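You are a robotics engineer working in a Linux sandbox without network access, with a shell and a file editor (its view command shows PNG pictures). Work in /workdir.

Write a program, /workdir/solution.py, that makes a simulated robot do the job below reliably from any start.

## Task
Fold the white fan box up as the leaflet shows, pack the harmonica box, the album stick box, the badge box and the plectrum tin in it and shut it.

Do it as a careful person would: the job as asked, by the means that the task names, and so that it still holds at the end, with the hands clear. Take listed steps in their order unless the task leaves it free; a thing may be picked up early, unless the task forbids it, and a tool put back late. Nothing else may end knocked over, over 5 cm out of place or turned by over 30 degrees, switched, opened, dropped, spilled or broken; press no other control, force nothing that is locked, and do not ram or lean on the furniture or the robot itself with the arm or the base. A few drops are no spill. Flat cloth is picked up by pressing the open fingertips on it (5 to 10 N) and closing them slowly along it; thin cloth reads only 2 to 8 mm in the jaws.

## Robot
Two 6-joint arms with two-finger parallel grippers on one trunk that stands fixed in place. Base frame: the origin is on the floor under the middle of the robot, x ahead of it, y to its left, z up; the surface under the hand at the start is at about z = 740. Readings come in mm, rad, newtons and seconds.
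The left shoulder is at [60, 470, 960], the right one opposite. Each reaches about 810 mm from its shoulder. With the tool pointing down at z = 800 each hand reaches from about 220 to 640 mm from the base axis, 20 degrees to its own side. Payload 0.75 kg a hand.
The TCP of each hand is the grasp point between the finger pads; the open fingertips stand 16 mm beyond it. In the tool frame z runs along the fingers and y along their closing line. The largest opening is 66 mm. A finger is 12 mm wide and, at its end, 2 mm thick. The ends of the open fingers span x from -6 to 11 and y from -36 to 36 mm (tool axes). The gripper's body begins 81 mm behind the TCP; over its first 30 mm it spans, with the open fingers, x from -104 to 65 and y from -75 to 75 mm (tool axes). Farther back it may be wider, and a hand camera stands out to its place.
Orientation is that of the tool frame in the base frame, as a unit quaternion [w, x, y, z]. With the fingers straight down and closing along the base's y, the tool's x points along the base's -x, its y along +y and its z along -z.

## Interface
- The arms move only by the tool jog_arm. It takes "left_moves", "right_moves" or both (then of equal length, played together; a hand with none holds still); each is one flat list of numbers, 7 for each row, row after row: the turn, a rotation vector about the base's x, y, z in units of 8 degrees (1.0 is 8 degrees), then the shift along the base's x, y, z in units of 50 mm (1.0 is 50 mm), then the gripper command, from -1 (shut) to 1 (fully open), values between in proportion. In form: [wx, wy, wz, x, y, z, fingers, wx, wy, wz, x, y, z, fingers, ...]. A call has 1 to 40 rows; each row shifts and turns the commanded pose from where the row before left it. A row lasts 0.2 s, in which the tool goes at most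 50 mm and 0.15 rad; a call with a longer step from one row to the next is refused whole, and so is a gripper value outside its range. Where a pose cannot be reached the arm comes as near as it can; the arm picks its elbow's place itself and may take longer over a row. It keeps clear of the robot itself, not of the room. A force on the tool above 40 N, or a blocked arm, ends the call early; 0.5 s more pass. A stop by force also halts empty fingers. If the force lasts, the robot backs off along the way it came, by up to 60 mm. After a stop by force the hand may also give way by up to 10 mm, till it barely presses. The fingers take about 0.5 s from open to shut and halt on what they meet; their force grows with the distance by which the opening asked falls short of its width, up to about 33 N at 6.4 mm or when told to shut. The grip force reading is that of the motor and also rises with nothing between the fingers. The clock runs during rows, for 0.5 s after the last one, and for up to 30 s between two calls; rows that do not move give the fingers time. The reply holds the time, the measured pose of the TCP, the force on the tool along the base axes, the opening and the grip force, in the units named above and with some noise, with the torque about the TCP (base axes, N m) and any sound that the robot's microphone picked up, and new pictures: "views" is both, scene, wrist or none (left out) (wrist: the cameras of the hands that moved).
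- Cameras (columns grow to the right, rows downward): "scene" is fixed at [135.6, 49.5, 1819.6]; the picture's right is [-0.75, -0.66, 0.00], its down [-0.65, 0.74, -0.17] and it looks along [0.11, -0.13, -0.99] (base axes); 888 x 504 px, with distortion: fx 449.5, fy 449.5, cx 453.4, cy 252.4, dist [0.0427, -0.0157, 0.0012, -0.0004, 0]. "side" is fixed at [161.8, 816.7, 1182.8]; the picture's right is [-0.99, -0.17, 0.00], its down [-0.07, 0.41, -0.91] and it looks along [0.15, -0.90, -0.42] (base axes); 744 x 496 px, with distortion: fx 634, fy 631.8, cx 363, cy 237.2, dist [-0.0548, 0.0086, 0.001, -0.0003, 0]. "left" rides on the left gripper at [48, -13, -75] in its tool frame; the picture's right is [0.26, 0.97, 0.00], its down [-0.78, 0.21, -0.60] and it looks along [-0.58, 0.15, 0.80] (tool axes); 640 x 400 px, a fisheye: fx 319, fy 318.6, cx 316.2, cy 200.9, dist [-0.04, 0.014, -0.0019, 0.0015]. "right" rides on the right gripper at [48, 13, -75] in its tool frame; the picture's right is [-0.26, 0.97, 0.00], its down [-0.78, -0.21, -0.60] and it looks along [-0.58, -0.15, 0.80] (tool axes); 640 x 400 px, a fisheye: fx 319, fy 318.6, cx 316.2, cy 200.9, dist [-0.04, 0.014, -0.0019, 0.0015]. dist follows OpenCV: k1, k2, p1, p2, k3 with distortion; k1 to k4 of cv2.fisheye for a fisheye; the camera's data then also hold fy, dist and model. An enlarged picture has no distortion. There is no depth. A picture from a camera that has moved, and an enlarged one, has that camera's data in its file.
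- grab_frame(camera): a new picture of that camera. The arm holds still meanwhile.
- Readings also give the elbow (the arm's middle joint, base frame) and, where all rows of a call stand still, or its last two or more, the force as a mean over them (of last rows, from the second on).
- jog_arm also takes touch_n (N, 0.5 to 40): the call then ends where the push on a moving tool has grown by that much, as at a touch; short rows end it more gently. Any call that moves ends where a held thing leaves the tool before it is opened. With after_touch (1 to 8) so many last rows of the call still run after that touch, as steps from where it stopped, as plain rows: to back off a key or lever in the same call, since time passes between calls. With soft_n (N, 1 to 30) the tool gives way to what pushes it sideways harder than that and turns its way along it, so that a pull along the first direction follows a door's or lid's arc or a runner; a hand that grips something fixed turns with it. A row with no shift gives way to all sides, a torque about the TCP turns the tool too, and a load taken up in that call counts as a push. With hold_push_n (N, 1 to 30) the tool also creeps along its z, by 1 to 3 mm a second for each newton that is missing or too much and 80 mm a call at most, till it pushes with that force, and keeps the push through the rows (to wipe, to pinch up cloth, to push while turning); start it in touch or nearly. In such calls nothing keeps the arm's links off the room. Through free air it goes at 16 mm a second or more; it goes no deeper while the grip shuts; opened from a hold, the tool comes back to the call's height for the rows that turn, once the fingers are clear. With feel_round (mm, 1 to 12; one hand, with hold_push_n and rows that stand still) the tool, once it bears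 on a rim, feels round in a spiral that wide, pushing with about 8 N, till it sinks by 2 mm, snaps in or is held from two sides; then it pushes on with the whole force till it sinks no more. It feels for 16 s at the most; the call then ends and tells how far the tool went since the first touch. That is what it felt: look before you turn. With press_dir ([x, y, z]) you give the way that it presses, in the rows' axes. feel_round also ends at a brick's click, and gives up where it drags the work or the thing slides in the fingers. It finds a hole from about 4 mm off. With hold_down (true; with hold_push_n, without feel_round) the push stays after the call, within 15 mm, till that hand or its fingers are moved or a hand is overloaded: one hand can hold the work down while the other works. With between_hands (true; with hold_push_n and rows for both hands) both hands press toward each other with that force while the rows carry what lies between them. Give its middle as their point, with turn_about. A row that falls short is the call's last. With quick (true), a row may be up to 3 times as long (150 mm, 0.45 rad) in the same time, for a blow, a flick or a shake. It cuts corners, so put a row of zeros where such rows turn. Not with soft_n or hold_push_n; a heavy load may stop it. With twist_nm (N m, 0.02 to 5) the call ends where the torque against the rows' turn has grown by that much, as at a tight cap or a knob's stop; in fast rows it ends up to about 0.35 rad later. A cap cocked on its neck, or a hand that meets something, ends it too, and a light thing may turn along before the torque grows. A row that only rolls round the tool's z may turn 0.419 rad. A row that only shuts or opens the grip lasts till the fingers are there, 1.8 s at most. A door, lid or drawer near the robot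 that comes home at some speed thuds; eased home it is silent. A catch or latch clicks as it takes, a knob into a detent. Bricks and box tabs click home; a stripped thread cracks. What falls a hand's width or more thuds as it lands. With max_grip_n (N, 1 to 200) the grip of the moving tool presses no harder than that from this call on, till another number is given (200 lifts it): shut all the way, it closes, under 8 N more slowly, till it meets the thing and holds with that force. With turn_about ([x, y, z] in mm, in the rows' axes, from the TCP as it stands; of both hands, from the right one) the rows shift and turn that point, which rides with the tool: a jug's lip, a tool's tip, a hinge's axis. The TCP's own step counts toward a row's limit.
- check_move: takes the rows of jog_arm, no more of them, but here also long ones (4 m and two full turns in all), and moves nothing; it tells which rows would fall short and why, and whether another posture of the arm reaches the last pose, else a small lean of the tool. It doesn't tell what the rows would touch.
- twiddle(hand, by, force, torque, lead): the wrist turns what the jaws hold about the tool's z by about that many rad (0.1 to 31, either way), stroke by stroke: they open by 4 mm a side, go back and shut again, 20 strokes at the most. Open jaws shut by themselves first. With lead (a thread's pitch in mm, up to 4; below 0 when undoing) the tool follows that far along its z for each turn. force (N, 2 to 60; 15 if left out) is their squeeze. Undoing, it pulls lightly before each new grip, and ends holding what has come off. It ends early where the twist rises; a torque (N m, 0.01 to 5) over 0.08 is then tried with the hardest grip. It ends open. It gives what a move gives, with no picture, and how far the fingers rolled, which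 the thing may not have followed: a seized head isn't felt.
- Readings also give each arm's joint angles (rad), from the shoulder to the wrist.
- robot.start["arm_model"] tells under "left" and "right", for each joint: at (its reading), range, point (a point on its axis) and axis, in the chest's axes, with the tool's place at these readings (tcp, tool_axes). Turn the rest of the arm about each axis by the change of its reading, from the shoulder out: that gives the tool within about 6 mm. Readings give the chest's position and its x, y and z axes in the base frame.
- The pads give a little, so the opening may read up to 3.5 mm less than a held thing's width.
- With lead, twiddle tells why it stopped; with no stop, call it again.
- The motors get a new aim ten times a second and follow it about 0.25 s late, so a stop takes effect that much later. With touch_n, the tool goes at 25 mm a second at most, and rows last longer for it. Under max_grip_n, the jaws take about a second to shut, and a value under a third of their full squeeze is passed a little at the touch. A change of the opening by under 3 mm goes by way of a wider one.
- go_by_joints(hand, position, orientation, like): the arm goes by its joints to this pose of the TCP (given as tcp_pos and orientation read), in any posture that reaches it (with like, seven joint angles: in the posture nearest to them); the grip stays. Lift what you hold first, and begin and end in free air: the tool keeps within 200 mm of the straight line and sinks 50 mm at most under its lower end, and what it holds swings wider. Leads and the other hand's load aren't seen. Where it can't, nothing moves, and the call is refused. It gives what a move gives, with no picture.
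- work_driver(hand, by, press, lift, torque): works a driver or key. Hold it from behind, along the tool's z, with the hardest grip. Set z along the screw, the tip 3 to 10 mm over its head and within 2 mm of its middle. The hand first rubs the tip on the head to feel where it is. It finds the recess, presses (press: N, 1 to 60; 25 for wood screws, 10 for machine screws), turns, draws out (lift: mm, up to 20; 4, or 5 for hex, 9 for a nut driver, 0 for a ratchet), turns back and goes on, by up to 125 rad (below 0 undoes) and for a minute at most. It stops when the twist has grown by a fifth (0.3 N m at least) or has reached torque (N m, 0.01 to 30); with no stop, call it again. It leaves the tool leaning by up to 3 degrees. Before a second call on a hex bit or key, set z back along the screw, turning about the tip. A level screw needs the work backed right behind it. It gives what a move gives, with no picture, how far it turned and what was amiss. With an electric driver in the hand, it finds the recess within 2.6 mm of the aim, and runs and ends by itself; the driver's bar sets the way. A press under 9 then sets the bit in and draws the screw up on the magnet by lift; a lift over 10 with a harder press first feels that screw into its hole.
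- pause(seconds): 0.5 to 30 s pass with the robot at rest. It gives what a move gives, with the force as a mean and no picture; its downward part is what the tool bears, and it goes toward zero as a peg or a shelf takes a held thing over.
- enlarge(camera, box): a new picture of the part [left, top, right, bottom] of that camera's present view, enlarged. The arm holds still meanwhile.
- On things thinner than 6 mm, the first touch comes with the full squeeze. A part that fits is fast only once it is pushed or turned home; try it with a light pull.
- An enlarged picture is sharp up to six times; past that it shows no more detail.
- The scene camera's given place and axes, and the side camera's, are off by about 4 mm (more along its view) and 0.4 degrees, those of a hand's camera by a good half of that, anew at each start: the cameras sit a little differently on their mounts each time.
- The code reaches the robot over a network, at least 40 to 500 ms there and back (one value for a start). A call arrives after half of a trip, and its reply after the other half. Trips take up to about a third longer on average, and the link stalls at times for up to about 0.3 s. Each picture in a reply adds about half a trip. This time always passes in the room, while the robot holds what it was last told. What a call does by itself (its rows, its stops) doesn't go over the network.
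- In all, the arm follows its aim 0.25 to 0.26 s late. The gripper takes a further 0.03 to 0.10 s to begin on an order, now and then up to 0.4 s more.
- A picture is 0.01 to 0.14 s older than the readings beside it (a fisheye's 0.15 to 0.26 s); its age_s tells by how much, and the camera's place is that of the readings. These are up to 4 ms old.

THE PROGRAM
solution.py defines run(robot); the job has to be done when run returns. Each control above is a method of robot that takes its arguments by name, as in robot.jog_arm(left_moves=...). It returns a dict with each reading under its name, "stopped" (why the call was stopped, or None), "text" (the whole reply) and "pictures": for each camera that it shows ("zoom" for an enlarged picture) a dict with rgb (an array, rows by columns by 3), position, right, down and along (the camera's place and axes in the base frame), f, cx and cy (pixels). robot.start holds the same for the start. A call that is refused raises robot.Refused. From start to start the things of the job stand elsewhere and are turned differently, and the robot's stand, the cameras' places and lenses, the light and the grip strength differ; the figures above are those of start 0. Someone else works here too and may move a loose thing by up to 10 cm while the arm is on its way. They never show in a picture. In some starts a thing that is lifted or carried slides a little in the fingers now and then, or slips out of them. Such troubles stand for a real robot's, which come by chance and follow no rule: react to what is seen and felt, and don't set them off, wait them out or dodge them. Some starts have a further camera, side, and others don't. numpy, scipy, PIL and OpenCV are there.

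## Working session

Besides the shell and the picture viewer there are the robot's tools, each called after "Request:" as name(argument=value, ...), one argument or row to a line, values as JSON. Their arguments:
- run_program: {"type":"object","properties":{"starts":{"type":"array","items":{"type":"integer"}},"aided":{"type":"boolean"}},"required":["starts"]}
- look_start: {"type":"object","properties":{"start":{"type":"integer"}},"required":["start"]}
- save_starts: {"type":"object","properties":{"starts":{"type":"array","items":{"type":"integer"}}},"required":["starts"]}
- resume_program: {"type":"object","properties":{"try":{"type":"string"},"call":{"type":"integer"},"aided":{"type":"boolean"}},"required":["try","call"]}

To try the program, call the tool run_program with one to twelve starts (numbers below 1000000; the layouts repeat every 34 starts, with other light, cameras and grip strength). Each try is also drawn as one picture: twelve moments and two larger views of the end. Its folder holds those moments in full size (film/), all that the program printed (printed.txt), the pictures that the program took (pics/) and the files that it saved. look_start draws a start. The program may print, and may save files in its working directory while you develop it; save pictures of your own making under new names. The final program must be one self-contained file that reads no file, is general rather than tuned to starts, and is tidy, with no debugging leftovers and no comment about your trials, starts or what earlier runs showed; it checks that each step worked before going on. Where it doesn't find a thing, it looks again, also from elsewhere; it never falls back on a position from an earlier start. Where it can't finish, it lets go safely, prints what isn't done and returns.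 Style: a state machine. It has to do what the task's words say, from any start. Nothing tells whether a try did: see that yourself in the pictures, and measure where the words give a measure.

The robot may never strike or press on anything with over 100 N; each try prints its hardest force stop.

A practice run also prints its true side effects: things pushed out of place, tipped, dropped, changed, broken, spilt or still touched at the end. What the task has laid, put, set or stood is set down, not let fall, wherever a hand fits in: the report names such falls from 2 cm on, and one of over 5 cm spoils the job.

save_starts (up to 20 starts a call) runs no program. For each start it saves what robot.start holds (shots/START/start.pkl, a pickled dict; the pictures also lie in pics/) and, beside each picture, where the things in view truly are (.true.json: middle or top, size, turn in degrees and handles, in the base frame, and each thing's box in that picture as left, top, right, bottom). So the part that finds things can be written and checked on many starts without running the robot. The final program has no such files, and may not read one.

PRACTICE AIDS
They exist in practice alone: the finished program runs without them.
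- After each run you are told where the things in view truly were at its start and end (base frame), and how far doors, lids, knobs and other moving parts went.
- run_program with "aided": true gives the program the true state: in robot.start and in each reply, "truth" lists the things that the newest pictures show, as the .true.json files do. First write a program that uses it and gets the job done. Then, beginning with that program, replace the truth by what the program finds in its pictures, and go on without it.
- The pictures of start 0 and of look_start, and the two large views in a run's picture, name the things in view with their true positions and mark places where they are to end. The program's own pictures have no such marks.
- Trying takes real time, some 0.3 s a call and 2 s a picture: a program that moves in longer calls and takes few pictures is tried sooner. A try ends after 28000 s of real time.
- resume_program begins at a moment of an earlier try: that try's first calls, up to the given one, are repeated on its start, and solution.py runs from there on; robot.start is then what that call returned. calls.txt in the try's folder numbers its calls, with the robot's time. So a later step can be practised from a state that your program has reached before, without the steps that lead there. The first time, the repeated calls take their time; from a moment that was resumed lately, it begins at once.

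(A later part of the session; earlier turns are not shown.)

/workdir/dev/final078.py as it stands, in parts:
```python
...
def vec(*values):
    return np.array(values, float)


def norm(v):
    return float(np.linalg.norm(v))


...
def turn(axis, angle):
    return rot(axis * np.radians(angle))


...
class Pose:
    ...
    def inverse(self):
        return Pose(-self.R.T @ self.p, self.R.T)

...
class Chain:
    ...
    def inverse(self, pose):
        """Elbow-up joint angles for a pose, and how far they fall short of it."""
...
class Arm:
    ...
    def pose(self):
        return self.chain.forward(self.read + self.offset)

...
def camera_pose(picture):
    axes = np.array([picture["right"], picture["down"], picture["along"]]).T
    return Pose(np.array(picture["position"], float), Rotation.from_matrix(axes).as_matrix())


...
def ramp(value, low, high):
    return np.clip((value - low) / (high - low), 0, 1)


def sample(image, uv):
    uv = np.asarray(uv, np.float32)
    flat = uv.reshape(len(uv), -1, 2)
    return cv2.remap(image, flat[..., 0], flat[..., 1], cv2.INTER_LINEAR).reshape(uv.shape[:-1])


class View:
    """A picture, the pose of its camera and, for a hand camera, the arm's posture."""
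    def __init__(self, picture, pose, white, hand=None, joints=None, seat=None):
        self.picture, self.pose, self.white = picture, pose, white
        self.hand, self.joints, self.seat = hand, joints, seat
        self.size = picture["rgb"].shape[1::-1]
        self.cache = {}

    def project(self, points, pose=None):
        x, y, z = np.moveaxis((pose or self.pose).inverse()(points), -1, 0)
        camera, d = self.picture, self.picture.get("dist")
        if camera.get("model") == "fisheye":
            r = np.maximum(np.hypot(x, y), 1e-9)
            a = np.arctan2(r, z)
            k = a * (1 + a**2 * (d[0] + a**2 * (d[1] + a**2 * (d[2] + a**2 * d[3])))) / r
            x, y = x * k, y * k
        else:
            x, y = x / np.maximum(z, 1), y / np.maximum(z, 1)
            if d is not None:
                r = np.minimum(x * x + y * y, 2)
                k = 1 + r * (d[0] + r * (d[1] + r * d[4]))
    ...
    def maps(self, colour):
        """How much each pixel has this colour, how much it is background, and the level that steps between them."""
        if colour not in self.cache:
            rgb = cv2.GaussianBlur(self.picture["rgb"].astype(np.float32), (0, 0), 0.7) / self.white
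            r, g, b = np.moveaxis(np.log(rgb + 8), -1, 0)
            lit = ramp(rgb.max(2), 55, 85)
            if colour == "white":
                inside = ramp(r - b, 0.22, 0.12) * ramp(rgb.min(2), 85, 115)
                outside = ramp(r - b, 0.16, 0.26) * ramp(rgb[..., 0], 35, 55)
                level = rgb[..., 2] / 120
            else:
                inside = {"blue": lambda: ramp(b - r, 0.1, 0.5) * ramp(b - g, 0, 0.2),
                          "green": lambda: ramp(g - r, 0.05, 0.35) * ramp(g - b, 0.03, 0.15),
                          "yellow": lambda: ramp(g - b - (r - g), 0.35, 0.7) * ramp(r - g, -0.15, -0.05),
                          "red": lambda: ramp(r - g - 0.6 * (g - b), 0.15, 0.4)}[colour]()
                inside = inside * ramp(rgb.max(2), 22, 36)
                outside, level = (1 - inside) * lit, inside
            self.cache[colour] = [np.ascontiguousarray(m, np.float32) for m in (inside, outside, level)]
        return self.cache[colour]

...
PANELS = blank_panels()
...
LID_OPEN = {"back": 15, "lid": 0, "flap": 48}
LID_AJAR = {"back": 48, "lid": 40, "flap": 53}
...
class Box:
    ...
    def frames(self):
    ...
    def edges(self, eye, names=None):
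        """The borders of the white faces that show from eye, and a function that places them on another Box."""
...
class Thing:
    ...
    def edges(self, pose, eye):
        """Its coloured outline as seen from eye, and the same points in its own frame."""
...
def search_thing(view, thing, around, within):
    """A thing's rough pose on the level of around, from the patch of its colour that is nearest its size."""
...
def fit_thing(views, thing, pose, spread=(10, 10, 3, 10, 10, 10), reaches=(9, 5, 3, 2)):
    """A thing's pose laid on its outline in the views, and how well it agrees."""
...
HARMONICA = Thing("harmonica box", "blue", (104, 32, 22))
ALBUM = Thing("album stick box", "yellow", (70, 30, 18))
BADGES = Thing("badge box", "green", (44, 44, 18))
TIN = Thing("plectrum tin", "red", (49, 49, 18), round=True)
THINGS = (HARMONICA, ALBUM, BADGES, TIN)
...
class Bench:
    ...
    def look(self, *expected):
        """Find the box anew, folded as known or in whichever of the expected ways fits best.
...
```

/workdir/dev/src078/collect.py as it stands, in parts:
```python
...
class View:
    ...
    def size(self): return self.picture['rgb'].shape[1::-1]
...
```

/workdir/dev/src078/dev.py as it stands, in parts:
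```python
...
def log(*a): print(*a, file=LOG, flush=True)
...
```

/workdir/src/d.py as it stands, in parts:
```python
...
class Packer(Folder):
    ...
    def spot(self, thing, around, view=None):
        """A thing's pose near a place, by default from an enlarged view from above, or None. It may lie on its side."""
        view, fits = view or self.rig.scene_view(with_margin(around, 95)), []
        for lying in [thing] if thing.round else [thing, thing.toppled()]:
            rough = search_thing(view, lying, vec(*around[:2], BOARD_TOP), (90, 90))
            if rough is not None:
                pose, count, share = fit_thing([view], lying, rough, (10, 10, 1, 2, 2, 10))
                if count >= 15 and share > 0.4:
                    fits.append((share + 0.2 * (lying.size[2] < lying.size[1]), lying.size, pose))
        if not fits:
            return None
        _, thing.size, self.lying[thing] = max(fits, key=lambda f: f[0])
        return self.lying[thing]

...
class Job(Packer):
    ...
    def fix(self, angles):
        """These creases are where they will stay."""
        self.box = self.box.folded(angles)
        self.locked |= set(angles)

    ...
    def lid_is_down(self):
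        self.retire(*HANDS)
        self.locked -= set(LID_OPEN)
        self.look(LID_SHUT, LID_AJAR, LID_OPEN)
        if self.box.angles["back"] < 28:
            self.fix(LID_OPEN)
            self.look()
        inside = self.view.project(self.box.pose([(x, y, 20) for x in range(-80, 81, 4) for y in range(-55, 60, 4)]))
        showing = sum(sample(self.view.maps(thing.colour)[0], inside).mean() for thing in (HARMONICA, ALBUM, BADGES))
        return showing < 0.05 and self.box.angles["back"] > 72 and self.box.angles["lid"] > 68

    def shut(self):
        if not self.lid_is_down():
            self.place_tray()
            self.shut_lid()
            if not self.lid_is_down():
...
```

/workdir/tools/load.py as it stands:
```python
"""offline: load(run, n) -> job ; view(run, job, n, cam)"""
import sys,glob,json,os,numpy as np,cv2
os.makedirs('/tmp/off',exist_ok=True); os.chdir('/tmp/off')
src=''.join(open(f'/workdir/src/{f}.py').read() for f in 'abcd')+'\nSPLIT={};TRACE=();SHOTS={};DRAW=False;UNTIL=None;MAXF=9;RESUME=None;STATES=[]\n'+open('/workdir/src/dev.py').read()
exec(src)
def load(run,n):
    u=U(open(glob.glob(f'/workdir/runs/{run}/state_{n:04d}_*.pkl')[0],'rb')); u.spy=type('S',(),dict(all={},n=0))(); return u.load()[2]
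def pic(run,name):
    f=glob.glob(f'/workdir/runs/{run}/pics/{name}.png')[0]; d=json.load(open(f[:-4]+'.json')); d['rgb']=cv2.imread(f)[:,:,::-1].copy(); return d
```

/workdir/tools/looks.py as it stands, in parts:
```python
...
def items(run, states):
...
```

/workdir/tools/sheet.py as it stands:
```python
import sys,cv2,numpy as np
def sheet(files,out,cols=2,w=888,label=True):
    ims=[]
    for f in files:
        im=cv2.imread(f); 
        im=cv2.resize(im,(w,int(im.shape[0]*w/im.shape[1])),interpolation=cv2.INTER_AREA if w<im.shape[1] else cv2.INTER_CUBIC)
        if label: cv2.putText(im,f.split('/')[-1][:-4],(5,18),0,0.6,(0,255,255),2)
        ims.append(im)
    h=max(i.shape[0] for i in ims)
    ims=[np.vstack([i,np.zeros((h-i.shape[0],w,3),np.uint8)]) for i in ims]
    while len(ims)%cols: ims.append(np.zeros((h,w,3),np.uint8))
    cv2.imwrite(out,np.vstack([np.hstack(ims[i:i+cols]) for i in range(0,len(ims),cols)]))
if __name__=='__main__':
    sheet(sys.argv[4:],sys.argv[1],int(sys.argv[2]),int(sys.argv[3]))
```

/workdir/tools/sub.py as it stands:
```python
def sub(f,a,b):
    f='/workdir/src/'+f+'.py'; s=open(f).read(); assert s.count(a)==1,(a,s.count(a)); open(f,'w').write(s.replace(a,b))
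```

```bash
cd /workdir; awk '/=== shut/{f=1} f' runs/079_start119/log.txt | cut -c1-190 | head -60
```

```text
=== shut [404] 829s
[405] look [402.3 -77.6] 1.2 back=99 lid=76 flap=90 127/0.92 87/0.53 93/0.36 93/0.36 154/0.60 156/0.61 cpu 0.6
      true [402.0, -72.0, 750.0] 1.0 t0 llw=90 lfe=90 ls=89 lf=50 wt=86 fw=90 iw=94 l=-1 lbe=93 rfe=90
[406] 840s shut_lid:1293 l [ -0.8 307.5  30.9] err [-0.8  2.5  0.9] F [-1.3  1.   1.7] w 0.0 g 19.3
[406] 840s shut_lid:1293 r [  0.4 -90.2  42.6] err [ 0.4 -1.3 -1.6] F [-1.  -1.   1.4] w 49.8 g 0.0
[407] 843s shut_lid:1295 l [ -0.1 239.1  38.2] err [-0.1 -0.5 -0.5] F [-1.3  0.9 -2.2] w 0.0 g 19.4
[407] 843s shut_lid:1295 r [  0.3 -76.2  44.9] err [0.3 1.2 0.7] F [-1.6 -1.4  1.6] w 49.8 g 0.0
[408] 850s shut_lid:1297 l [ 2.9 62.7 68.2] err [ 2.9  3.7 -2. ] F [-3.3  6.6  2.4] w 63.4 g 0.1
[409] 852s shut_lid:1299 l [ 0.1 48.7 60.4] err [ 0.1 -0.7 -1.4] F [-0.7  3.7  3.8] w 64.2 g 0.4
[410] 857s shut_lid:1300 r [ -1.9 -55.5  83.1] err [-1.9 -0.9  0.4] F [-3.4 -7.4  2.2] w 49.8 g 0.0
[411] 859s shut_lid:1303 l [-4.9 43.9 55.8] err [-4.9 -4.  -2.2] F [-2.8  6.7  4.5] w 64.1 g 0.2
[411] 859s shut_lid:1303 r [ -3.6 -54.   71.4] err [-3.6  2.9  1.3] F [ 1.  -3.   0.4] w 49.8 g 0.1
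[412] 860s shut_lid:1310 l [-4.6 41.5 54.1] err [-4.6 -5.1  1.1] F [-3.5  8.4  4.5] w 63.5 g 0.0
[412] 860s shut_lid:1310 r [ -3.4 -55.5  64. ] err [-3.4  2.4 -0.1] F [ 0.6 -4.2  0.1] w 49.8 g 0.1
[413] 863s shut_lid:1311 l [-4.7 44.8 49.3] err [-4.7 -1.8 -3.7] F [-0.7  0.   4.7] w 64.7 g 1.3
[413] 863s shut_lid:1311 r [ -0.3 -93.1  77. ] err [-0.3  0.8  0.9] F [ 2.4  0.7 -1.1] w 49.8 g 0.0
[414] 865s shut_lid:1312 l [-3.1 41.2 51.1] err [-3.1 -3.7  1.2] F [-3.5  5.1  5.4] w 61.1 g 1.7
[415] 867s shut_lid:1313 l [-3.3 54.8 83.9] err [-3.3 -0.2 -4.8] F [ 0.2 -0.1 -2.1] w 65.0 g 0.1
[416] 869s retire:912 l [ -2.9  55.  124.7] err [-2.9 -0.  -5.3] F [-0.5 -0.1 -1.7] w 65.0 g 0.1
[418] 873s retire:912 r [  0.3 -94.2 130.5] err [ 0.3 -0.3  0.5] F [ 0.1  0.3 -1.5] w 49.8 g 0.0
[420] look [406.5 -86.4] 1.6 back=86 lid=83 flap=90 52/0.36 61/0.90 38/0.18 35/0.13 36/0.13 42/0.15 cpu 0.8
      true [406.0, -81.0, 750.0] 2.0 t0 llw=90 ls=89 lfe=90 wt=86 lf=93 fw=89 iw=94 lbe=89 l=83 bw=87
[421] 881s press_lid:1318 r [  0.2 -42.8  88. ] err [ 0.2 -0.8  0. ] F [ 0.9 -0.2  1.2] w 65.0 g 0.0
[422] 884s press_lid:1319 r [  1.5 -42.3  73.3] err [ 1.5 -0.3 19.3] F [-7.1 -7.1 28. ] w 66.0 g 2.9
[423] 886s press_lid:1321 r [  1.4 -41.9  78.3] err [ 1.4  0.1 -1.7] F [ 0.8 -0.4 -1.4] w 64.7 g 0.1
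FAULT the lid does not go down flush
[424] 887s retire:912 l [-317.2  328.1  210.2] err [ 0.2  2.6 -0.8] F [ 0.6 -1.3  0. ] w 65.0 g 0.1
[426] 890s back_off:1720 r [  2.1 -41.9 102.9] err [ 0.5 -0.4 -1.3] F [ 0.  -1.5 -1.2] w 64.7 g 0.0
[427] 892s retire:912 r [  2.2 -42.8 168.4] err [ 0.6 -1.2 -1.6] F [-0.3 -0.3 -1.7] w 64.7 g 0.0
=== shut [428] 894s
[429] look [406.9 -86.1] 1.6 back=86 lid=84 flap=90 61/0.90 61/0.88 39/0.19 37/0.12 35/0.13 43/0.16 cpu 0.6
      true [407.0, -81.0, 750.0] 2.0 t0 llw=90 ls=89 lfe=90 wt=86 lf=93 fw=89 lbe=89 iw=94 l=83 bw=87
[430] 900s press_lid:1318 r [  1.8 -43.   86.2] err [ 1.8 -1.  -1.8] F [0.  0.6 0.8] w 64.7 g 0.1
[431] 902s press_lid:1319 r [  2.2 -43.5  73.5] err [ 2.2 -1.5 19.5] F [-3.9 -6.6 25.2] w 66.0 g 2.7
[432] 905s press_lid:1321 r [  1.3 -43.9  79.1] err [ 1.3 -1.9 -0.9] F [-0.6  0.2 -1.7] w 64.8 g 0.2
FAULT the lid does not go down flush
[433] 906s retire:912 l [-318.1  328.2  210.1] err [-0.3  3.  -0.9] F [-0.1 -0.9 -0.1] w 65.0 g 0.1
[435] 909s back_off:1720 r [  1.7 -43.9 105.1] err [-0.2 -0.4 -0.7] F [ 0.   0.1 -2. ] w 64.8 g 0.1
[436] 911s retire:912 r [  2.6 -43.9 168.9] err [ 0.7 -0.5 -1.1] F [ 1.   0.4 -1.6] w 64.8 g 0.2
=== shut [437] 913s
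[438] look [407.7 -85.2] 1.6 back=86 lid=84 flap=90 60/0.87 60/0.86 38/0.18 30/0.11 43/0.16 40/0.15 cpu 0.7
      true [407.0, -80.0, 750.0] 2.0 t0 llw=90 ls=89 lfe=90 wt=86 lf=93 fw=89 iw=94 lbe=89 l=83 bw=87
[439] 918s press_lid:1318 r [  0.6 -42.5  86.7] err [ 0.6 -0.5 -1.3] F [1.4 0.3 0.3] w 64.8 g 0.1
[440] 922s press_lid:1319 r [  0.9 -42.4  72.8] err [ 0.9 -0.4 18.8] F [-5.7 -7.7 28.6] w 66.1 g 3.2
[441] 924s press_lid:1321 r [  0.5 -43.5  80.1] err [ 0.5 -1.5  0.1] F [ 1.3  0.8 -1.4] w 64.9 g 0.1
FAULT the lid does not go down flush
[442] 925s retire:912 l [-319.3  327.2  210.2] err [-0.5  3.1 -0.8] F [-0.3 -0.4  0.1] w 65.0 g 0.1
[444] 928s back_off:1720 r [  0.8 -44.  104.9] err [ 0.1 -0.9 -0.8] F [ 0.  -0.3 -1.2] w 64.9 g 0.1
[445] 930s retire:912 r [  1.1 -44.2 167.8] err [ 0.4 -1.1 -2.2] F [ 0.   0.5 -1.8] w 64.9 g 0.1
=== shut [446] 932s
[447] look [410.6 -82.5] 1.6 back=86 lid=84 flap=90 49/0.34 60/0.87 38/0.18 38/0.12 39/0.14 40/0.14 cpu 0.7
      true [410.0, -77.0, 750.0] 2.0 t0 llw=90 ls=89 lfe=90 wt=86 lf=93 fw=89 iw=94 lbe=89 l=84
[448] 938s press_lid:1318 r [  2.6 -43.8  89.2] err [ 2.6 -1.8  1.2] F [0.9 0.3 1.1] w 64.9 g 0.0
[449] 941s press_lid:1319 r [  2.2 -44.1  72.8] err [ 2.2 -2.1 18.8] F [-5.1 -5.4 29.5] w 66.1 g 3.2
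[450] 943s press_lid:1321 r [  1.4 -43.4  79.8] err [ 1.4 -1.4 -0.2] F [ 2.4  0.9 -1.2] w 65.1 g 0.0
FAULT the lid does not go down flush
[451] 944s retire:912 l [-322.5  324.5  210.4] err [-0.6  3.1 -0.6] F [ 0.1  0.  -0.3] w 65.0 g 0.1
[453] 947s back_off:1720 r [ -0.3 -44.5 102.9] err [-2.1 -0.9 -2.7] F [-0.3 -0.2 -1.3] w 65.1 g 0.1
[454] 949s retire:912 r [  0.4 -45.  168.4] err [-1.5 -1.5 -1.6] F [ 0.5  0.1 -1.7] w 65.1 g 0.2
=== shut [455] 951s
```

```bash
cd /workdir; awk '/WHERE packed/{f=1} /=== shut/{exit} f' runs/079_start119/log.txt | grep -E "find|nudge|WHERE|look" | cut -c1-170 | tail -32; ls runs/079_start119/pics | grep png | tail -22 | tr '\n' ' '
```

```text
[368] 771s nudge:1644 r [-50.5 -10.   31.2] err [ 0.3 -0.1  0.2] F [0. 1. 1.] w 14.6 g 0.1
[369] 776s nudge:1645 r [-50.7 -10.8  82.8] err [ 0.1 -0.9 -2.2] F [-0.9  0.7 -1.3] w 14.6 g 0.0
[372] look [401.5 -81.1] 1.3  157/0.61 161/0.62 cpu 0.3
   find badge box 18 [350.7 -94.2 758. ] yaw 91 tilt [0.1 0.3] | true [340.0, -91.0, 761.0] -87.0 0
  WHERE displaced b h [ 7. 45.] tw -0 a [ -5. -19.] tw -1 b [-51. -12.] tw 0 p [ 52. -12.] tw 0 box [401.5 -81.1]
[374] 785s nudge:1644 r [ 53.  -13.6  29.4] err [ 0.6 -1.5 -1.7] F [1.  0.3 2. ] w 14.6 g 0.1
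[375] 790s nudge:1645 r [ 50.9 -11.2  83.8] err [-1.5  0.9 -1.2] F [-0.2 -0.8 -1.9] w 14.6 g 0.0
[378] look [401.6 -81.1] 1.3  161/0.64 159/0.63 cpu 0.2
   find plectrum tin 18 [ 460.9 -100.7  758. ] yaw 0 tilt [-0.6  0.6] | true [462.0, -97.0, 761.0] -47.0 0
  WHERE displaced p h [ 7. 45.] tw -0 a [ -5. -19.] tw -1 b [-51. -12.] tw -0 p [ 59. -21.] tw 0 box [401.6 -81.1]
[380] look [401.6 -81.1] 1.3  163/0.65 162/0.64 cpu 0.2
   find harmonica box 22 [403.7 -37.2 760. ] yaw 1 tilt [0.6 0.4] | true [402.0, -33.0, 763.0] 1.0 0
   find album stick box 18 [ 393.2 -101.3  757.9] yaw 92 tilt [-0.7 -0.2] | true [392.0, -96.0, 761.0] -88.0 0
   find badge box 18 [350.6 -94.2 758. ] yaw 91 tilt [0.  0.3] | true [340.0, -91.0, 761.0] -87.0 0
   find plectrum tin 18 [ 460.9 -100.7  758. ] yaw 0 tilt [-0.7  0.7] | true [462.0, -97.0, 761.0] -47.0 0
[385] 803s nudge:1644 r [ -8.2 -21.   31.2] err [ 0.6 -1.   0.3] F [ 0.3 -0.7  1. ] w 14.6 g 0.1
[386] 808s nudge:1645 r [ -9.  -22.   83.5] err [-0.2 -2.  -1.5] F [-0.2  0.  -0.8] w 14.6 g 0.2
   find album stick box 18 [394.1 -91.  757.9] yaw 92 tilt [-1.2 -0.3] | true [393.0, -87.0, 761.0] -88.0 0
[390] look [402.4 -77.6] 1.1  158/0.63 157/0.62 cpu 0.2
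   find harmonica box 22 [404.8 -33.6 759.9] yaw 1 tilt [0.9 0.5] | true [403.0, -29.0, 763.0] 1.0 0
   find album stick box 18 [394.1 -91.  757.9] yaw 92 tilt [-1.2 -0.3] | true [393.0, -87.0, 761.0] -88.0 0
   find badge box 18 [351.4 -90.4 758. ] yaw 91 tilt [0.1 0.2] | true [341.0, -87.0, 761.0] -87.0 0
   find plectrum tin 18 [461.6 -97.3 758. ] yaw 0 tilt [-0.6  0.6] | true [462.0, -94.0, 761.0] -47.0 0
[395] 820s nudge:1644 r [ 60.3 -22.7  29.4] err [ 1.6 -1.9 -1.7] F [0.3 0.7 1.1] w 14.6 g 0.0
[396] 825s nudge:1645 r [ 57.5 -20.3  82.6] err [-1.2  0.5 -2.4] F [-0.6 -0.1 -1.5] w 14.6 g 0.1
   find plectrum tin 18 [446.8 -85.4 758.1] yaw 0 tilt [-1.2  0.2] | true [447.0, -82.0, 761.0] -46.0 0
[400] look [402.3 -77.6] 1.1  157/0.62 156/0.61 cpu 0.2
   find harmonica box 22 [404.7 -33.6 760. ] yaw 1 tilt [0.8 0.5] | true [403.0, -29.0, 763.0] 1.0 0
   find album stick box 18 [394.  -91.  757.9] yaw 92 tilt [-1.2 -0.3] | true [393.0, -87.0, 761.0] -88.0 0
   find badge box 18 [351.5 -90.4 758. ] yaw 91 tilt [0.  0.3] | true [341.0, -87.0, 761.0] -87.0 0
   find plectrum tin 18 [448.  -86.  758.2] yaw -0 tilt [-2.7  1.5] | true [447.0, -82.0, 761.0] -46.0 0
  WHERE packed h [ 3. 44.] tw 0 a [ -9. -13.] tw -1 b [-51. -12.] tw -0 p [46. -9.] tw 0 box [402.3 -77.6]
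427_zoom.png 428_zoom.png 429_zoom.png 430_zoom.png 436_zoom.png 437_zoom.png 438_zoom.png 439_zoom.png 440_zoom.png 441_zoom.png 444_zoom.png 447_zoom.png 448_zoom.png 449_zoom.png 450_zoom.png 451_zoom.png 452_zoom.png 468_zoom.png 477_zoom.png 487_zoom.png 496_zoom.png 506_zoom.png 
```

```bash
cd /workdir/runs/079_start119/pics; python3 ../../../tools/sheet.py /tmp/s1.png 2 700 449_zoom.png 450_zoom.png 447_zoom.png 452_zoom.png
```

```text
(no output)
```

View /tmp/s1.png

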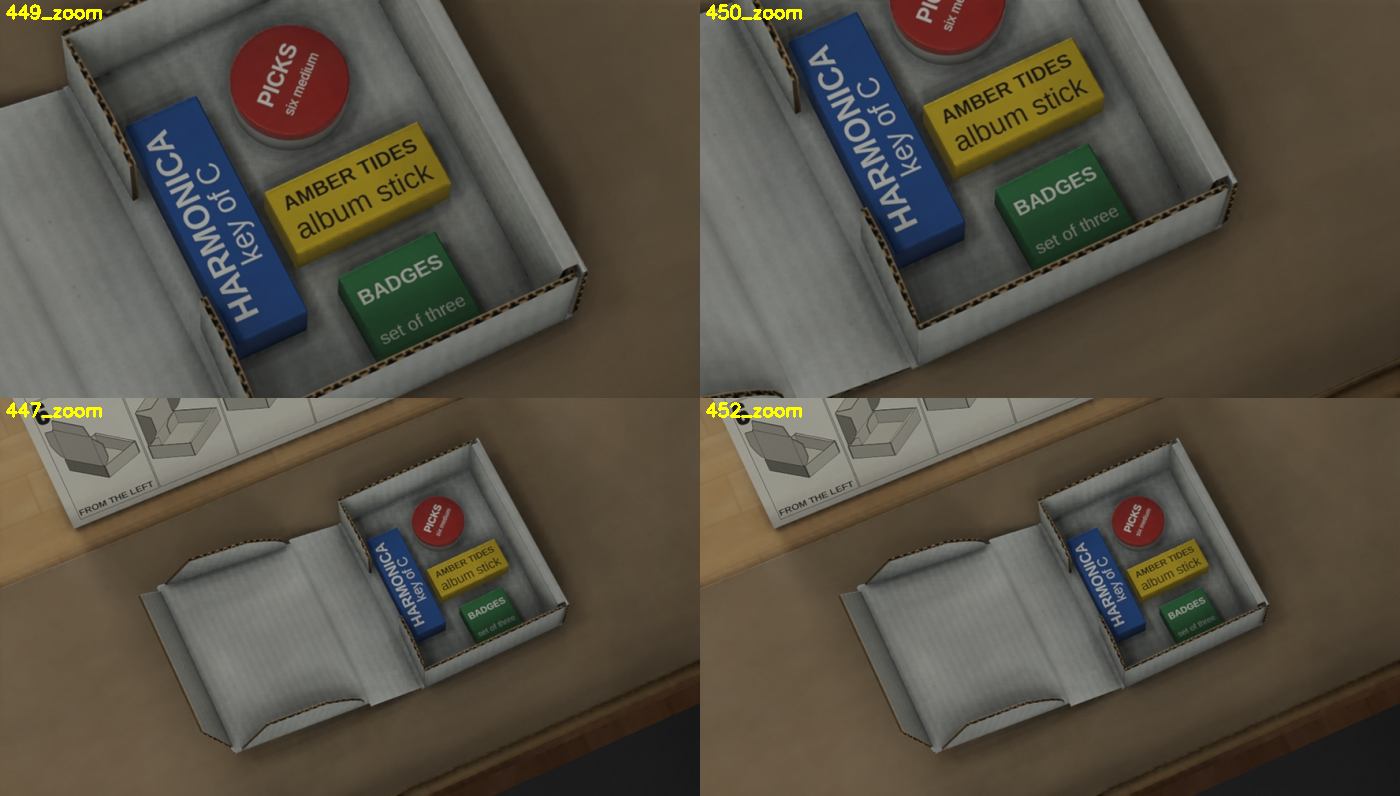

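```bash
cd /workdir; cat > /tmp/e.py <<'EOF'
exec(open('tools/sub.py').read())
sub('b','''        self.cache = {}

    def project''','''        self.cache = {}
        self.clear = 1.0        # 0 in pixels that tell nothing

    def past(self, box, point):
        """The same view, blind wherever card stands between the camera and a point."""
        view, clear = View(self.picture, self.pose, self.white), np.ones(self.size[::-1], np.uint8)
        for name, frame in box.frames().items():
            if frame.inverse()(point)[2] * frame.inverse()(self.pose.p)[2] < 0:
                cv2.fillPoly(clear, [self.project(frame(np.insert(PANELS[name].outline, 2, 0, 1))).astype(np.int32)], 0)
        margin = int(10 * self.picture["f"] / norm(point - self.pose.p)) + 1
        view.clear = cv2.erode(clear, np.ones((margin, margin), np.uint8))
        return view

    def project''')
sub('b','''outside, level = (1 - inside) * lit, inside''','''outside, level = (1 - inside) * lit * self.clear, inside''')
sub('d','''                pose, count, share = fit_thing([view], lying, rough, (10, 10, 1, 2, 2, 10))
''','''                pose, count, share = fit_thing([view.past(self.box, rough.p)], lying, rough, (10, 10, 1, 2, 2, 10),
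                                               (12, 7, 3, 2))
''')
sub('d','''        if self.box.angles["back"] < 28:
            self.fix(LID_OPEN)
            self.look()
        inside = self.view.project(self.box.pose([(x, y, 20) for x in range(-80, 81, 4) for y in range(-55, 60, 4)]))
        showing = sum(sample(self.view.maps(thing.colour)[0], inside).mean() for thing in (HARMONICA, ALBUM, BADGES))
''','''        inside = self.view.project(self.box.pose([(x, y, 20) for x in range(-80, 81, 4) for y in range(-55, 60, 4)]))
        showing = sum(sample(self.view.maps(thing.colour)[0], inside).mean() for thing in (HARMONICA, ALBUM, BADGES))
        if showing > 0.2 and self.box.angles["back"] > 72:
            self.look(LID_AJAR, LID_OPEN)
        if self.box.angles["back"] < 28:
            self.fix(LID_OPEN)
            self.look()
''')
EOF
python3 /tmp/e.py; cat > tools/spots.py <<'EOF'
"""spots.py RUN: re-run spot() on the last four finds before shut, against the truth (relative to the box)"""
exec(open('/workdir/tools/load.py').read())
import re
for d in sorted(sum((glob.glob(f'/workdir/runs/{r}_start*') for r in sys.argv[1:]),[])):
    run=d.split('/')[-1]; fs=sorted(glob.glob(d+'/state_*_shut.pkl'))
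    if not fs: continue
    n=int(fs[0].split('state_')[1][:4]); J=load(run,n)
    L=open(d+'/log.txt').read().splitlines(); i=[k for k,l in enumerate(L) if l.startswith('=== shut')][0]
    j=max(k for k in range(i) if ' look ' in L[k]); m=re.search(r'true \[(.*?)\] (\S+)',L[j+1]); b=np.array(eval(m[1])); R=turn(Z,float(m[2]))
    zs=sorted(glob.glob(d+'/pics/*_zoom.png')); lk=sorted(glob.glob(d+'/look*.jpg'))
    tr={re.search(r'find (\w)',l)[1]:np.array(eval(re.search(r'true \[(.*?)\]',l)[1])) for l in L[j:i] if ' find ' in l}
    # the picture that shows the open box last
    best=None
    for z in zs[::-1]:
        p=pic(run,os.path.basename(z)[:-4]); v=View(p,J.rig.scene_fix@camera_pose(p),J.rig.white['scene'])
        if all(search_thing(v,t,J.lying[t].p-9*Z,(40,40)) is not None for t in (BADGES,TIN,ALBUM)): best=v; break
    out=[]
    for t in THINGS:
        old=J.box.pose.inverse()(J.lying[t].p); r=J.spot(t,J.lying[t].p,best); T=(R.T@(tr[t.name[0]]-b))[:2]
        out.append(f"{t.name[0]} {T.round()} old{(old[:2]-T).round()} new{None if r is None else (J.box.pose.inverse()(r.p)[:2]-T).round()}")
    print(run[9:],*out)
EOF
python3 tools/spots.py 079 077 2>&1 | sed 's/\. / /g; s/\.\]/]/g'
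```

```text
36 h [ 4 45] old[0 2] new[1 2] a [ -2 -18] old[1 2] new[1 4] b [-52 -14] old[1 2] new[1 2] p [ 52 -18] old[1 2] new[0 2]
67 h [ 4 45] old[-0  0] new[0 0] a [ -4 -14] old[ 0 -0] new[ 1 -0] b [-51  -9] old[ 1 -0] new[ 1 -1] p [ 53 -21] old[-1  1] new[-0  1]
69 h [ 4 43] old[-1  1] new[-1  1] a [ -4 -15] old[-1  1] new[-1  1] b [-50 -12] old[-1  1] new[-0  0] p [ 51 -15] old[-2  0] new[-1  0]
73 h [ 4 42] old[0 1] new[1 1] a [ -5 -18] old[0 1] new[0 1] b [-51 -12] old[0 1] new[1 1] p [ 49 -13] old[0 0] new[0 0]
81 h [ 5 45] old[2 1] new[2 1] a [ -5 -14] old[1 1] new[1 1] b [-51  -9] old[1 1] new[1 1] p [ 53 -15] old[-0  1] new[-0  1]
86 h [ 6 46] old[1 1] new[1 1] a [ -6 -19] old[-0  1] new[0 1] b [-49 -13] old[0 1] new[1 1] p [ 51 -18] old[-1  1] new[-1  1]
88 h [ 2 43] old[1 1] new[1 1] a [ -2 -15] old[1 1] new[1 1] b [-51 -12] old[1 1] new[1 1] p [ 56 -19] old[-0  2] new[-0  2]
89 h [ 5 43] old[0 1] new[1 1] a [ -5 -17] old[1 1] new[2 1] b [-52 -12] old[1 0] new[1 0] p [ 49 -13] old[0 2] new[0 2]
90 h [ 4 43] old[0 0] new[0 0] a [ -2 -17] old[-0  1] new[0 1] b [-50 -12] old[-0  1] new[0 1] p [ 55 -18] old[-0  1] new[-0  1]
92 h [ 6 43] old[0 0] new[ 0 -0] a [ -5 -15] old[1 0] new[ 1 -0] b [-50 -13] old[ 1 -0] new[ 2 -0] p [ 47 -15] old[-0  1] new[0 1]
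93 h [ 5 46] old[-1  1] new[-1  0] a [ -5 -18] old[-1  1] new[-1  0] b [-51 -12] old[-0  1] new[-0  0] p [ 49 -13] old[-1  2] new[-1  2]
105 h [ 3 45] old[0 1] new[1 1] a [-10 -19] old[1 0] new[ 1 -0] b [-58 -11] old[0 0] new[ 1 -0] p [ 43 -10] old[-1  2] new[-1  2]
109 h [ 7 47] old[0 1] new[0 1] a [-10 -20] old[0 1] new[0 1] b [-58 -10] old[1 1] new[1 1] p [41 -8] old[0 2] new[0 2]
110 h [ 4 45] old[-3  2] new[-3  1] a [ -6 -12] old[-2  2] new[-2  1] b [-56 -12] old[-2  2] new[-2  1] p [ 53 -11] old[-2  1] new[-2  1]
115 h [ 6 49] old[0 1] new[0 1] a [ -9 -11] old[0 1] new[1 1] b [-57 -10] old[0 2] new[0 2] p [44 -9] old[-1  2] new[-1  2]
116 h [ 3 45] old[-0  1] new[0 0] a [ -8 -19] old[-0  1] new[ 0 -0] b [-57 -13] old[-0  0] new[0 0] p [ 57 -18] old[-1  1] new[-1  1]
117 h [ 6 47] old[1 1] new[1 1] a [-10  -7] old[0 1] new[1 1] b [-57 -13] old[-0  1] new[1 1] p [ 57 -16] old[-1  1] new[-1  1]
119 h [ 2 43] old[1 1] new[2 1] a [ -9 -15] old[1 2] new[0 3] b [-61 -14] old[10  2] new[11  2] p [ 45 -11] old[1 1] new[0 2]
121 h [ 6 48] old[0 1] new[0 1] a [ -9 -19] old[0 1] new[1 0] b [-58 -12] old[0 1] new[1 1] p [ 47 -13] old[-1  1] new[-1  1]
123 h [ 3 45] old[0 2] new[1 1] a [ -9 -20] old[-1  2] new[-0  1] b [-58 -11] old[-0  1] new[0 1] p [ 47 -13] old[-1  1] new[-0  1]
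125 h [ 9 45] old[-1  0] new[-0 -0] a [ -7 -17] old[-1  0] new[-1  0] b [-57 -13] old[-1  0] new[-0  0] p [45 -9] old[-1  0] new[-1  0]
```

```bash
cd /workdir; for s in 115 123 125; do echo "-- $s"; grep -B14 -m1 FAULT runs/079_start$s/log.txt | cut -c1-170; done
```

```text
-- 115
[250] look [403.8 -81.6] 0.4  244/0.70 244/0.70 cpu 0.2
      true [403.0, -81.0, 750.0] 1.0 t0 llw=90 lfe=90 ls=89 lf=50 wt=81 fw=90 iw=98 lbe=90 rfe=90
   find harmonica box 22 [410.4 -31.9 760. ] yaw 1 tilt [0.1 0.9] | true [409.0, -32.0, 763.0] 1.0 0
   find album stick box 18 [ 360.3 -378.8  758.2] yaw 179 tilt [-0.2 -4.1] | true [361.0, -382.0, 754.0] -1.0 23
   find badge box 18 [ 487.2 -349.4  757.9] yaw 130 tilt [-0.6  0. ] | true [488.0, -351.0, 758.0] 129.0 0
   find plectrum tin 18 [310.5 256.2 758.2] yaw -0 tilt [-1.3 -1.8] | true [309.0, 256.0, 758.0] -173.0 0
   find album stick box 18 [ 360.3 -378.7  758.2] yaw 179 tilt [-0.2 -4.1] | true [361.0, -382.0, 754.0] -1.0 23
[256] 519s examine:1476 r [ -65.2 -358.4  107.1] err [-0.   0.2 -0.1] F [0.9 0.3 0.4] w 64.0 g 0.0
[258] 521s examine:1479 r [ -64.2 -302.1   86.6] err [-0.4 -0.1  0.4] F [-2.8 -1.1  0.7] w 64.0 g 0.0
   sight album stick box 18 [ 362.6 -380.7  755.5] yaw -1 tilt [  0.9 -24.1] | true [361.0, -382.0, 754.0] -1.0 23
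[260] 524s pick:1500 r [ -43.9 -310.1   27.9] err [-1.  -0.8 -1.3] F [0.5 0.  0.8] w 52.1 g 0.0
[261] 525s pick:1502 r [ -42.4 -297.2    3.9] err [0.8 0.3 0.1] F [-1.  -3.1  5.8] w 52.1 g 0.0
[262] 527s pick:1505 r [ -43.8 -296.4    1.9] err [-0.6  1.1 -1.9] F [-0.4 -1.   0.2] w 21.1 g 0.0
[263] 529s pick:1507 r [ -43.9 -291.9    3.9] err [-0.6  5.6  0.1] F [-1.3  1.3  8.4] w 51.6 g 0.0
FAULT the album stick box is not squarely between the fingers
-- 123
[287] look [392.7 -79.5] 0.5  148/0.46 149/0.47 cpu 0.2
      true [394.0, -79.0, 750.0] 0.0 t0 llw=90 lfe=90 ls=89 lf=50 wt=83 fw=90 iw=96 lbe=93
   find harmonica box 22 [395.9 -33.2 759.9] yaw 0 tilt [0.3 0.1] | true [397.0, -33.0, 763.0] 0.0 0
   find album stick box 18 [ 300.6 -328.9  758.1] yaw 1 tilt [0.  0.6] | true [302.0, -330.0, 758.0] -179.0 0
   find badge box 18 [ 393.8 -373.6  757.9] yaw 73 tilt [ 0.  -0.5] | true [396.0, -377.0, 756.0] 167.0 16
   find plectrum tin 18 [400.3 424.5 758.3] yaw 90 tilt [-0.9 -2.7] | true [401.0, 426.0, 758.0] 108.0 0
   find album stick box 18 [ 300.6 -328.9  758.1] yaw 1 tilt [0.  0.5] | true [302.0, -330.0, 758.0] -179.0 0
[293] 656s examine:1476 r [-111.9 -301.4  110.3] err [-0.2  1.4 -1.4] F [1.  0.3 1.7] w 63.5 g 0.1
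[295] 658s examine:1479 r [-109.9 -250.5   86.3] err [ 2.4 -2.4  0.2] F [-1.3 -0.5  0.3] w 63.5 g 0.1
   sight album stick box 18 [ 300.6 -328.5  758. ] yaw 1 tilt [ 0.1 -0.4] | true [302.0, -330.0, 758.0] -179.0 0
[297] 661s pick:1500 r [ -95.2 -247.2   35.9] err [-0.9  1.2  1.8] F [0.6 1.3 0.4] w 51.7 g 0.0
[298] 663s pick:1502 r [ -94.5 -248.4    6. ] err [-0.1 -0.2 -0. ] F [-0.5  0.   1.5] w 51.7 g 0.0
[299] 665s pick:1505 r [ -96.7 -248.9    4.1] err [-2.4 -0.7 -1.9] F [-0.6 -0.2  1.2] w 20.7 g 0.1
[300] 667s pick:1507 r [ -96.  -249.9    4.2] err [-1.7 -1.7 -1.8] F [ 0.5 -0.5  1. ] w 51.8 g 0.1
FAULT the album stick box is not squarely between the fingers
-- 125
   find harmonica box 22 [471.6 289.5 760.1] yaw 178 tilt [1.3 5.6] | true [470.0, 290.0, 757.0] -3.0 20
[267] 548s examine:1476 l [ 12.  456.6 107.3] err [-1.   1.5 -0.7] F [0.3 0.8 1.7] w 65.7 g 0.1
[269] 550s examine:1479 l [ 20.8 395.4  89.6] err [-0.8 -2.2  1.2] F [-3.4  1.1  0.2] w 65.7 g 0.0
   sight harmonica box 22 [474.5 291.6 754.4] yaw 177 tilt [ 0.6 15.9] | true [470.0, 290.0, 757.0] -3.0 20
[271] 553s pick:1500 l [ 65.3 398.   27.7] err [0.5 0.7 0.5] F [ 0.1 -0.3  1.1] w 53.6 g 0.0
[272] 554s pick:1502 l [ 77.4 389.6   2.4] err [ 1.  -0.1 -0.4] F [-1.4  1.6  2.6] w 53.6 g 0.0
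[273] 557s pick:1505 l [ 80.1 389.    2.9] err [ 3.7 -0.7  0.1] F [-1.3  0.8  1.4] w 31.8 g 31.1
[274] 558s pick:1511 l [ 70.  392.9  13.1] err [-0.2 -1.  -2.7] F [ 2.4 -1.2 -2.7] w 31.8 g 31.5
[275] 563s carry:1542 l [ 4.7 45.7 66. ] err [-6.3  0.2 -3.3] F [-0.5 -0.8  0.8] w 31.2 g 30.4
[276] look [403.5 -99.5] 0.4  177/0.61 177/0.61 cpu 0.2
      true [399.0, -100.0, 750.0] 0.0 t0 lbe=93 rbe=92 bw=14 ls=89 rs=89 wt=84 iw=95 fw=90 lfe=90
   load [0.8 0.2 0.9] [0.8 1.  0.5]
[278] 566s put:1550 l [22.1 49.4 33.7] err [10.2  3.6  7.6] F [ 1.6 -1.3  6. ] w 31.2 g 30.6
[279] 567s put:1552 l [23.3 47.5 28.4] err [11.4  1.7 17.9] F [-2.2  5.5 17.4] w 31.4 g 29.7
FAULT the harmonica box does not come down where it should
```

```bash
cd /workdir; cat > /tmp/t3.py <<'EOF'
exec(open('/workdir/tools/load.py').read())
run='079_start119'; J=load(run,404); ims=[]
for n in ('450_zoom','452_zoom'):
    p=pic(run,n); v=View(p,J.rig.scene_fix@camera_pose(p),J.rig.white['scene'])
    r=search_thing(v,BADGES,vec(*J.lying[BADGES].p[:2],749),(90,90)); w=v.past(J.box,r.p)
    f=fit_thing([w],BADGES,r,(10,10,1,2,2,10),(12,7,3,2)); print(J.box.pose.inverse()(r.p),J.box.pose.inverse()(f[0].p),f[1:])
    im=p['rgb'].copy(); im[w.clear==0]=im[w.clear==0]//2+np.array([100,0,100],np.uint8)
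    for u in v.project(BADGES.edges(f[0],v.pose.p)[0][0]): cv2.circle(im,tuple(u.astype(int).tolist()),1,(255,0,0),-1)
    ims.append(cv2.resize(im,(800,450)))
cv2.imwrite('/tmp/s1.png',np.hstack(ims)[:,:,::-1])
EOF
python3 /tmp/t3.py
```

```text
[-58.6 -11.    9. ] [-53.5  -7.    9. ] (8, 0.18181818181818182)
[-57.6 -10.7   9. ] [-50.6 -12.3   9. ] (27, 0.9)
```

View /tmp/s1.png

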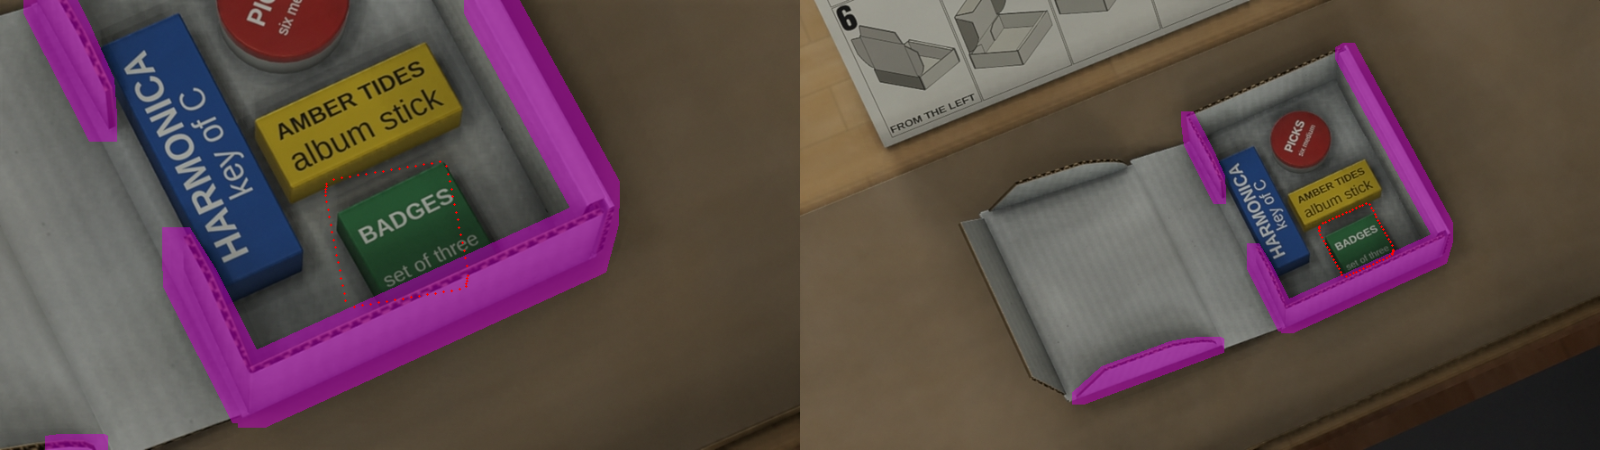

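```bash
cd /workdir; cat > /tmp/e.py <<'EOF'
exec(open('tools/sub.py').read())
sub('b','''        self.clear = 1.0        # 0 in pixels that tell nothing
''','''        self.clear = None       # the pixels that nothing hides; by default all but the dark ones, which may be a hand
''')
sub('b','''            lit = ramp(rgb.max(2), 55, 85)
''','''            clear = ramp(rgb.max(2), 55, 85) if self.clear is None else self.clear
''')
sub('b','''(1 - inside) * lit * self.clear, inside''','''(1 - inside) * clear, inside''')
EOF
python3 /tmp/e.py; python3 /tmp/t3.py; python3 tools/spots.py 079 077 075 2>&1 | sed 's/\. / /g; s/\.\]/]/g; s/ old\[[^]]*\]//g'
```

```text
[-58.6 -11.    9. ] [-53.5  -7.    9. ] (8, 0.18181818181818182)
[-57.6 -10.7   9. ] [-50.6 -12.3   9. ] (27, 0.9)
10 h [ 8 47] new[-1  1] a [ -3 -17] new[-1  1] b [-52 -11] new[-1  2] p [ 54 -16] new[-1  1]
16 h [ 6 48] new[ 0 -0] a [ -5 -18] new[1 0] b [-52 -10] new[ 1 -1] p [ 48 -14] new[-1  2]
17 h [ 4 43] new[0 1] a [ -4 -17] new[-0  1] b [-53 -13] new[1 1] p [ 50 -15] new[-1  2]
28 h [ 4 43] new[1 2] a [ -3 -16] new[1 2] b [-51 -12] new[1 1] p [ 53 -19] new[1 2]
29 h [ 4 44] new[1 0] a [ -3 -16] new[1 1] b [-52 -10] new[ 1 -1] p [ 55 -16] new[-1  1]
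36 h [ 2 52] new[ 0 -6] a [ -7 -19] new[ 0 -4] b [-50  -6] new[-0 -6] p [ 48 -10] new[-1 -6]
41 h [ 4 45] new[ 0 -1] a [ -5 -17] new[ 0 -1] b [-53 -10] new[-0  1] p [ 54 -19] new[-1  1]
44 h [ 2 43] new[2 2] a [ -5 -16] new[1 2] b [-53 -11] new[2 2] p [ 53 -17] new[0 1]
45 h [ 3 41] new[2 1] a [ -4 -17] new[1 2] b [-51 -12] new[1 2] p [ 51 -14] new[-0  1]
49 h [ 5 47] new[1 1] a [ -7 -13] new[1 0] b [-52 -10] new[ 2 -0] p [ 49 -12] new[1 1]
50 h [ 4 45] new[-1  0] a [ -4 -17] new[-2  0] b [-53 -11] new[-1  0] p [ 50 -17] new[-2  2]
36 h [ 4 45] new[1 2] a [ -2 -18] new[1 4] b [-52 -14] new[1 2] p [ 52 -18] new[0 2]
67 h [ 4 45] new[0 0] a [ -4 -14] new[ 1 -0] b [-51  -9] new[ 1 -1] p [ 53 -21] new[-0  1]
69 h [ 4 43] new[-1  1] a [ -4 -15] new[-1  1] b [-50 -12] new[-0  0] p [ 51 -15] new[-1  0]
73 h [ 4 42] new[1 1] a [ -5 -18] new[0 1] b [-51 -12] new[1 1] p [ 49 -13] new[0 0]
81 h [ 5 45] new[2 1] a [ -5 -14] new[1 1] b [-51  -9] new[1 1] p [ 53 -15] new[-0  1]
86 h [ 6 46] new[1 1] a [ -6 -19] new[0 1] b [-49 -13] new[1 1] p [ 51 -18] new[-1  1]
88 h [ 2 43] new[1 1] a [ -2 -15] new[1 1] b [-51 -12] new[1 1] p [ 56 -19] new[-0  2]
89 h [ 5 43] new[1 1] a [ -5 -17] new[2 1] b [-52 -12] new[1 0] p [ 49 -13] new[0 2]
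90 h [ 4 43] new[0 0] a [ -2 -17] new[0 1] b [-50 -12] new[0 1] p [ 55 -18] new[-0  1]
92 h [ 6 43] new[ 0 -0] a [ -5 -15] new[ 1 -0] b [-50 -13] new[ 2 -0] p [ 47 -15] new[0 1]
93 h [ 5 46] new[-1  0] a [ -5 -18] new[-1  0] b [-51 -12] new[-0  0] p [ 49 -13] new[-1  2]
105 h [ 3 45] new[1 1] a [-10 -19] new[ 1 -0] b [-58 -11] new[ 1 -0] p [ 43 -10] new[-1  2]
109 h [ 7 47] new[0 1] a [-10 -20] new[0 1] b [-58 -10] new[1 1] p [41 -8] new[0 2]
110 h [ 4 45] new[-3  1] a [ -6 -12] new[-2  1] b [-56 -12] new[-2  1] p [ 53 -11] new[-2  1]
115 h [ 6 49] new[0 1] a [ -9 -11] new[1 1] b [-57 -10] new[0 2] p [44 -9] new[-1  2]
116 h [ 3 45] new[0 0] a [ -8 -19] new[ 0 -0] b [-57 -13] new[0 0] p [ 57 -18] new[-1  1]
117 h [ 6 47] new[1 1] a [-10  -7] new[1 1] b [-57 -13] new[1 1] p [ 57 -16] new[-1  1]
119 h [ 2 43] new[2 1] a [ -9 -15] new[0 3] b [-61 -14] new[11  2] p [ 45 -11] new[0 2]
121 h [ 6 48] new[0 1] a [ -9 -19] new[1 0] b [-58 -12] new[1 1] p [ 47 -13] new[-1  1]
123 h [ 3 45] new[1 1] a [ -9 -20] new[-0  1] b [-58 -11] new[0 1] p [ 47 -13] new[-0  1]
125 h [ 9 45] new[-0 -0] a [ -7 -17] new[-1  0] b [-57 -13] new[-0  0] p [45 -9] new[-1  0]
```

```bash
cd /workdir; cat > /tmp/t4.py <<'EOF'
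exec(open('/workdir/tools/load.py').read())
run='079_start119'; J=load(run,404)
p=pic(run,'450_zoom'); v=View(p,J.rig.scene_fix@camera_pose(p),J.rig.white['scene']); print(J.rig.white['scene'],p['rgb'].shape)
r=search_thing(v,BADGES,vec(*J.lying[BADGES].p[:2],749),(90,90)); w=v.past(J.box,r.p); print(np.degrees(np.arctan2(r.R[1,0],r.R[0,0])))
i,o,l=w.maps('green'); im=np.hstack([p['rgb'],np.dstack([o,i,0*i])*255]).astype(np.uint8)
for u in v.project(BADGES.edges(r,v.pose.p)[0][0]): cv2.circle(im,tuple(u.astype(int).tolist()),1,(255,0,0),-1)
cv2.imwrite('/tmp/s1.png',im[:,:,::-1])
EOF
python3 /tmp/t4.py
```

```text
[1. 1. 1.] (505, 888, 3)
90.0
```

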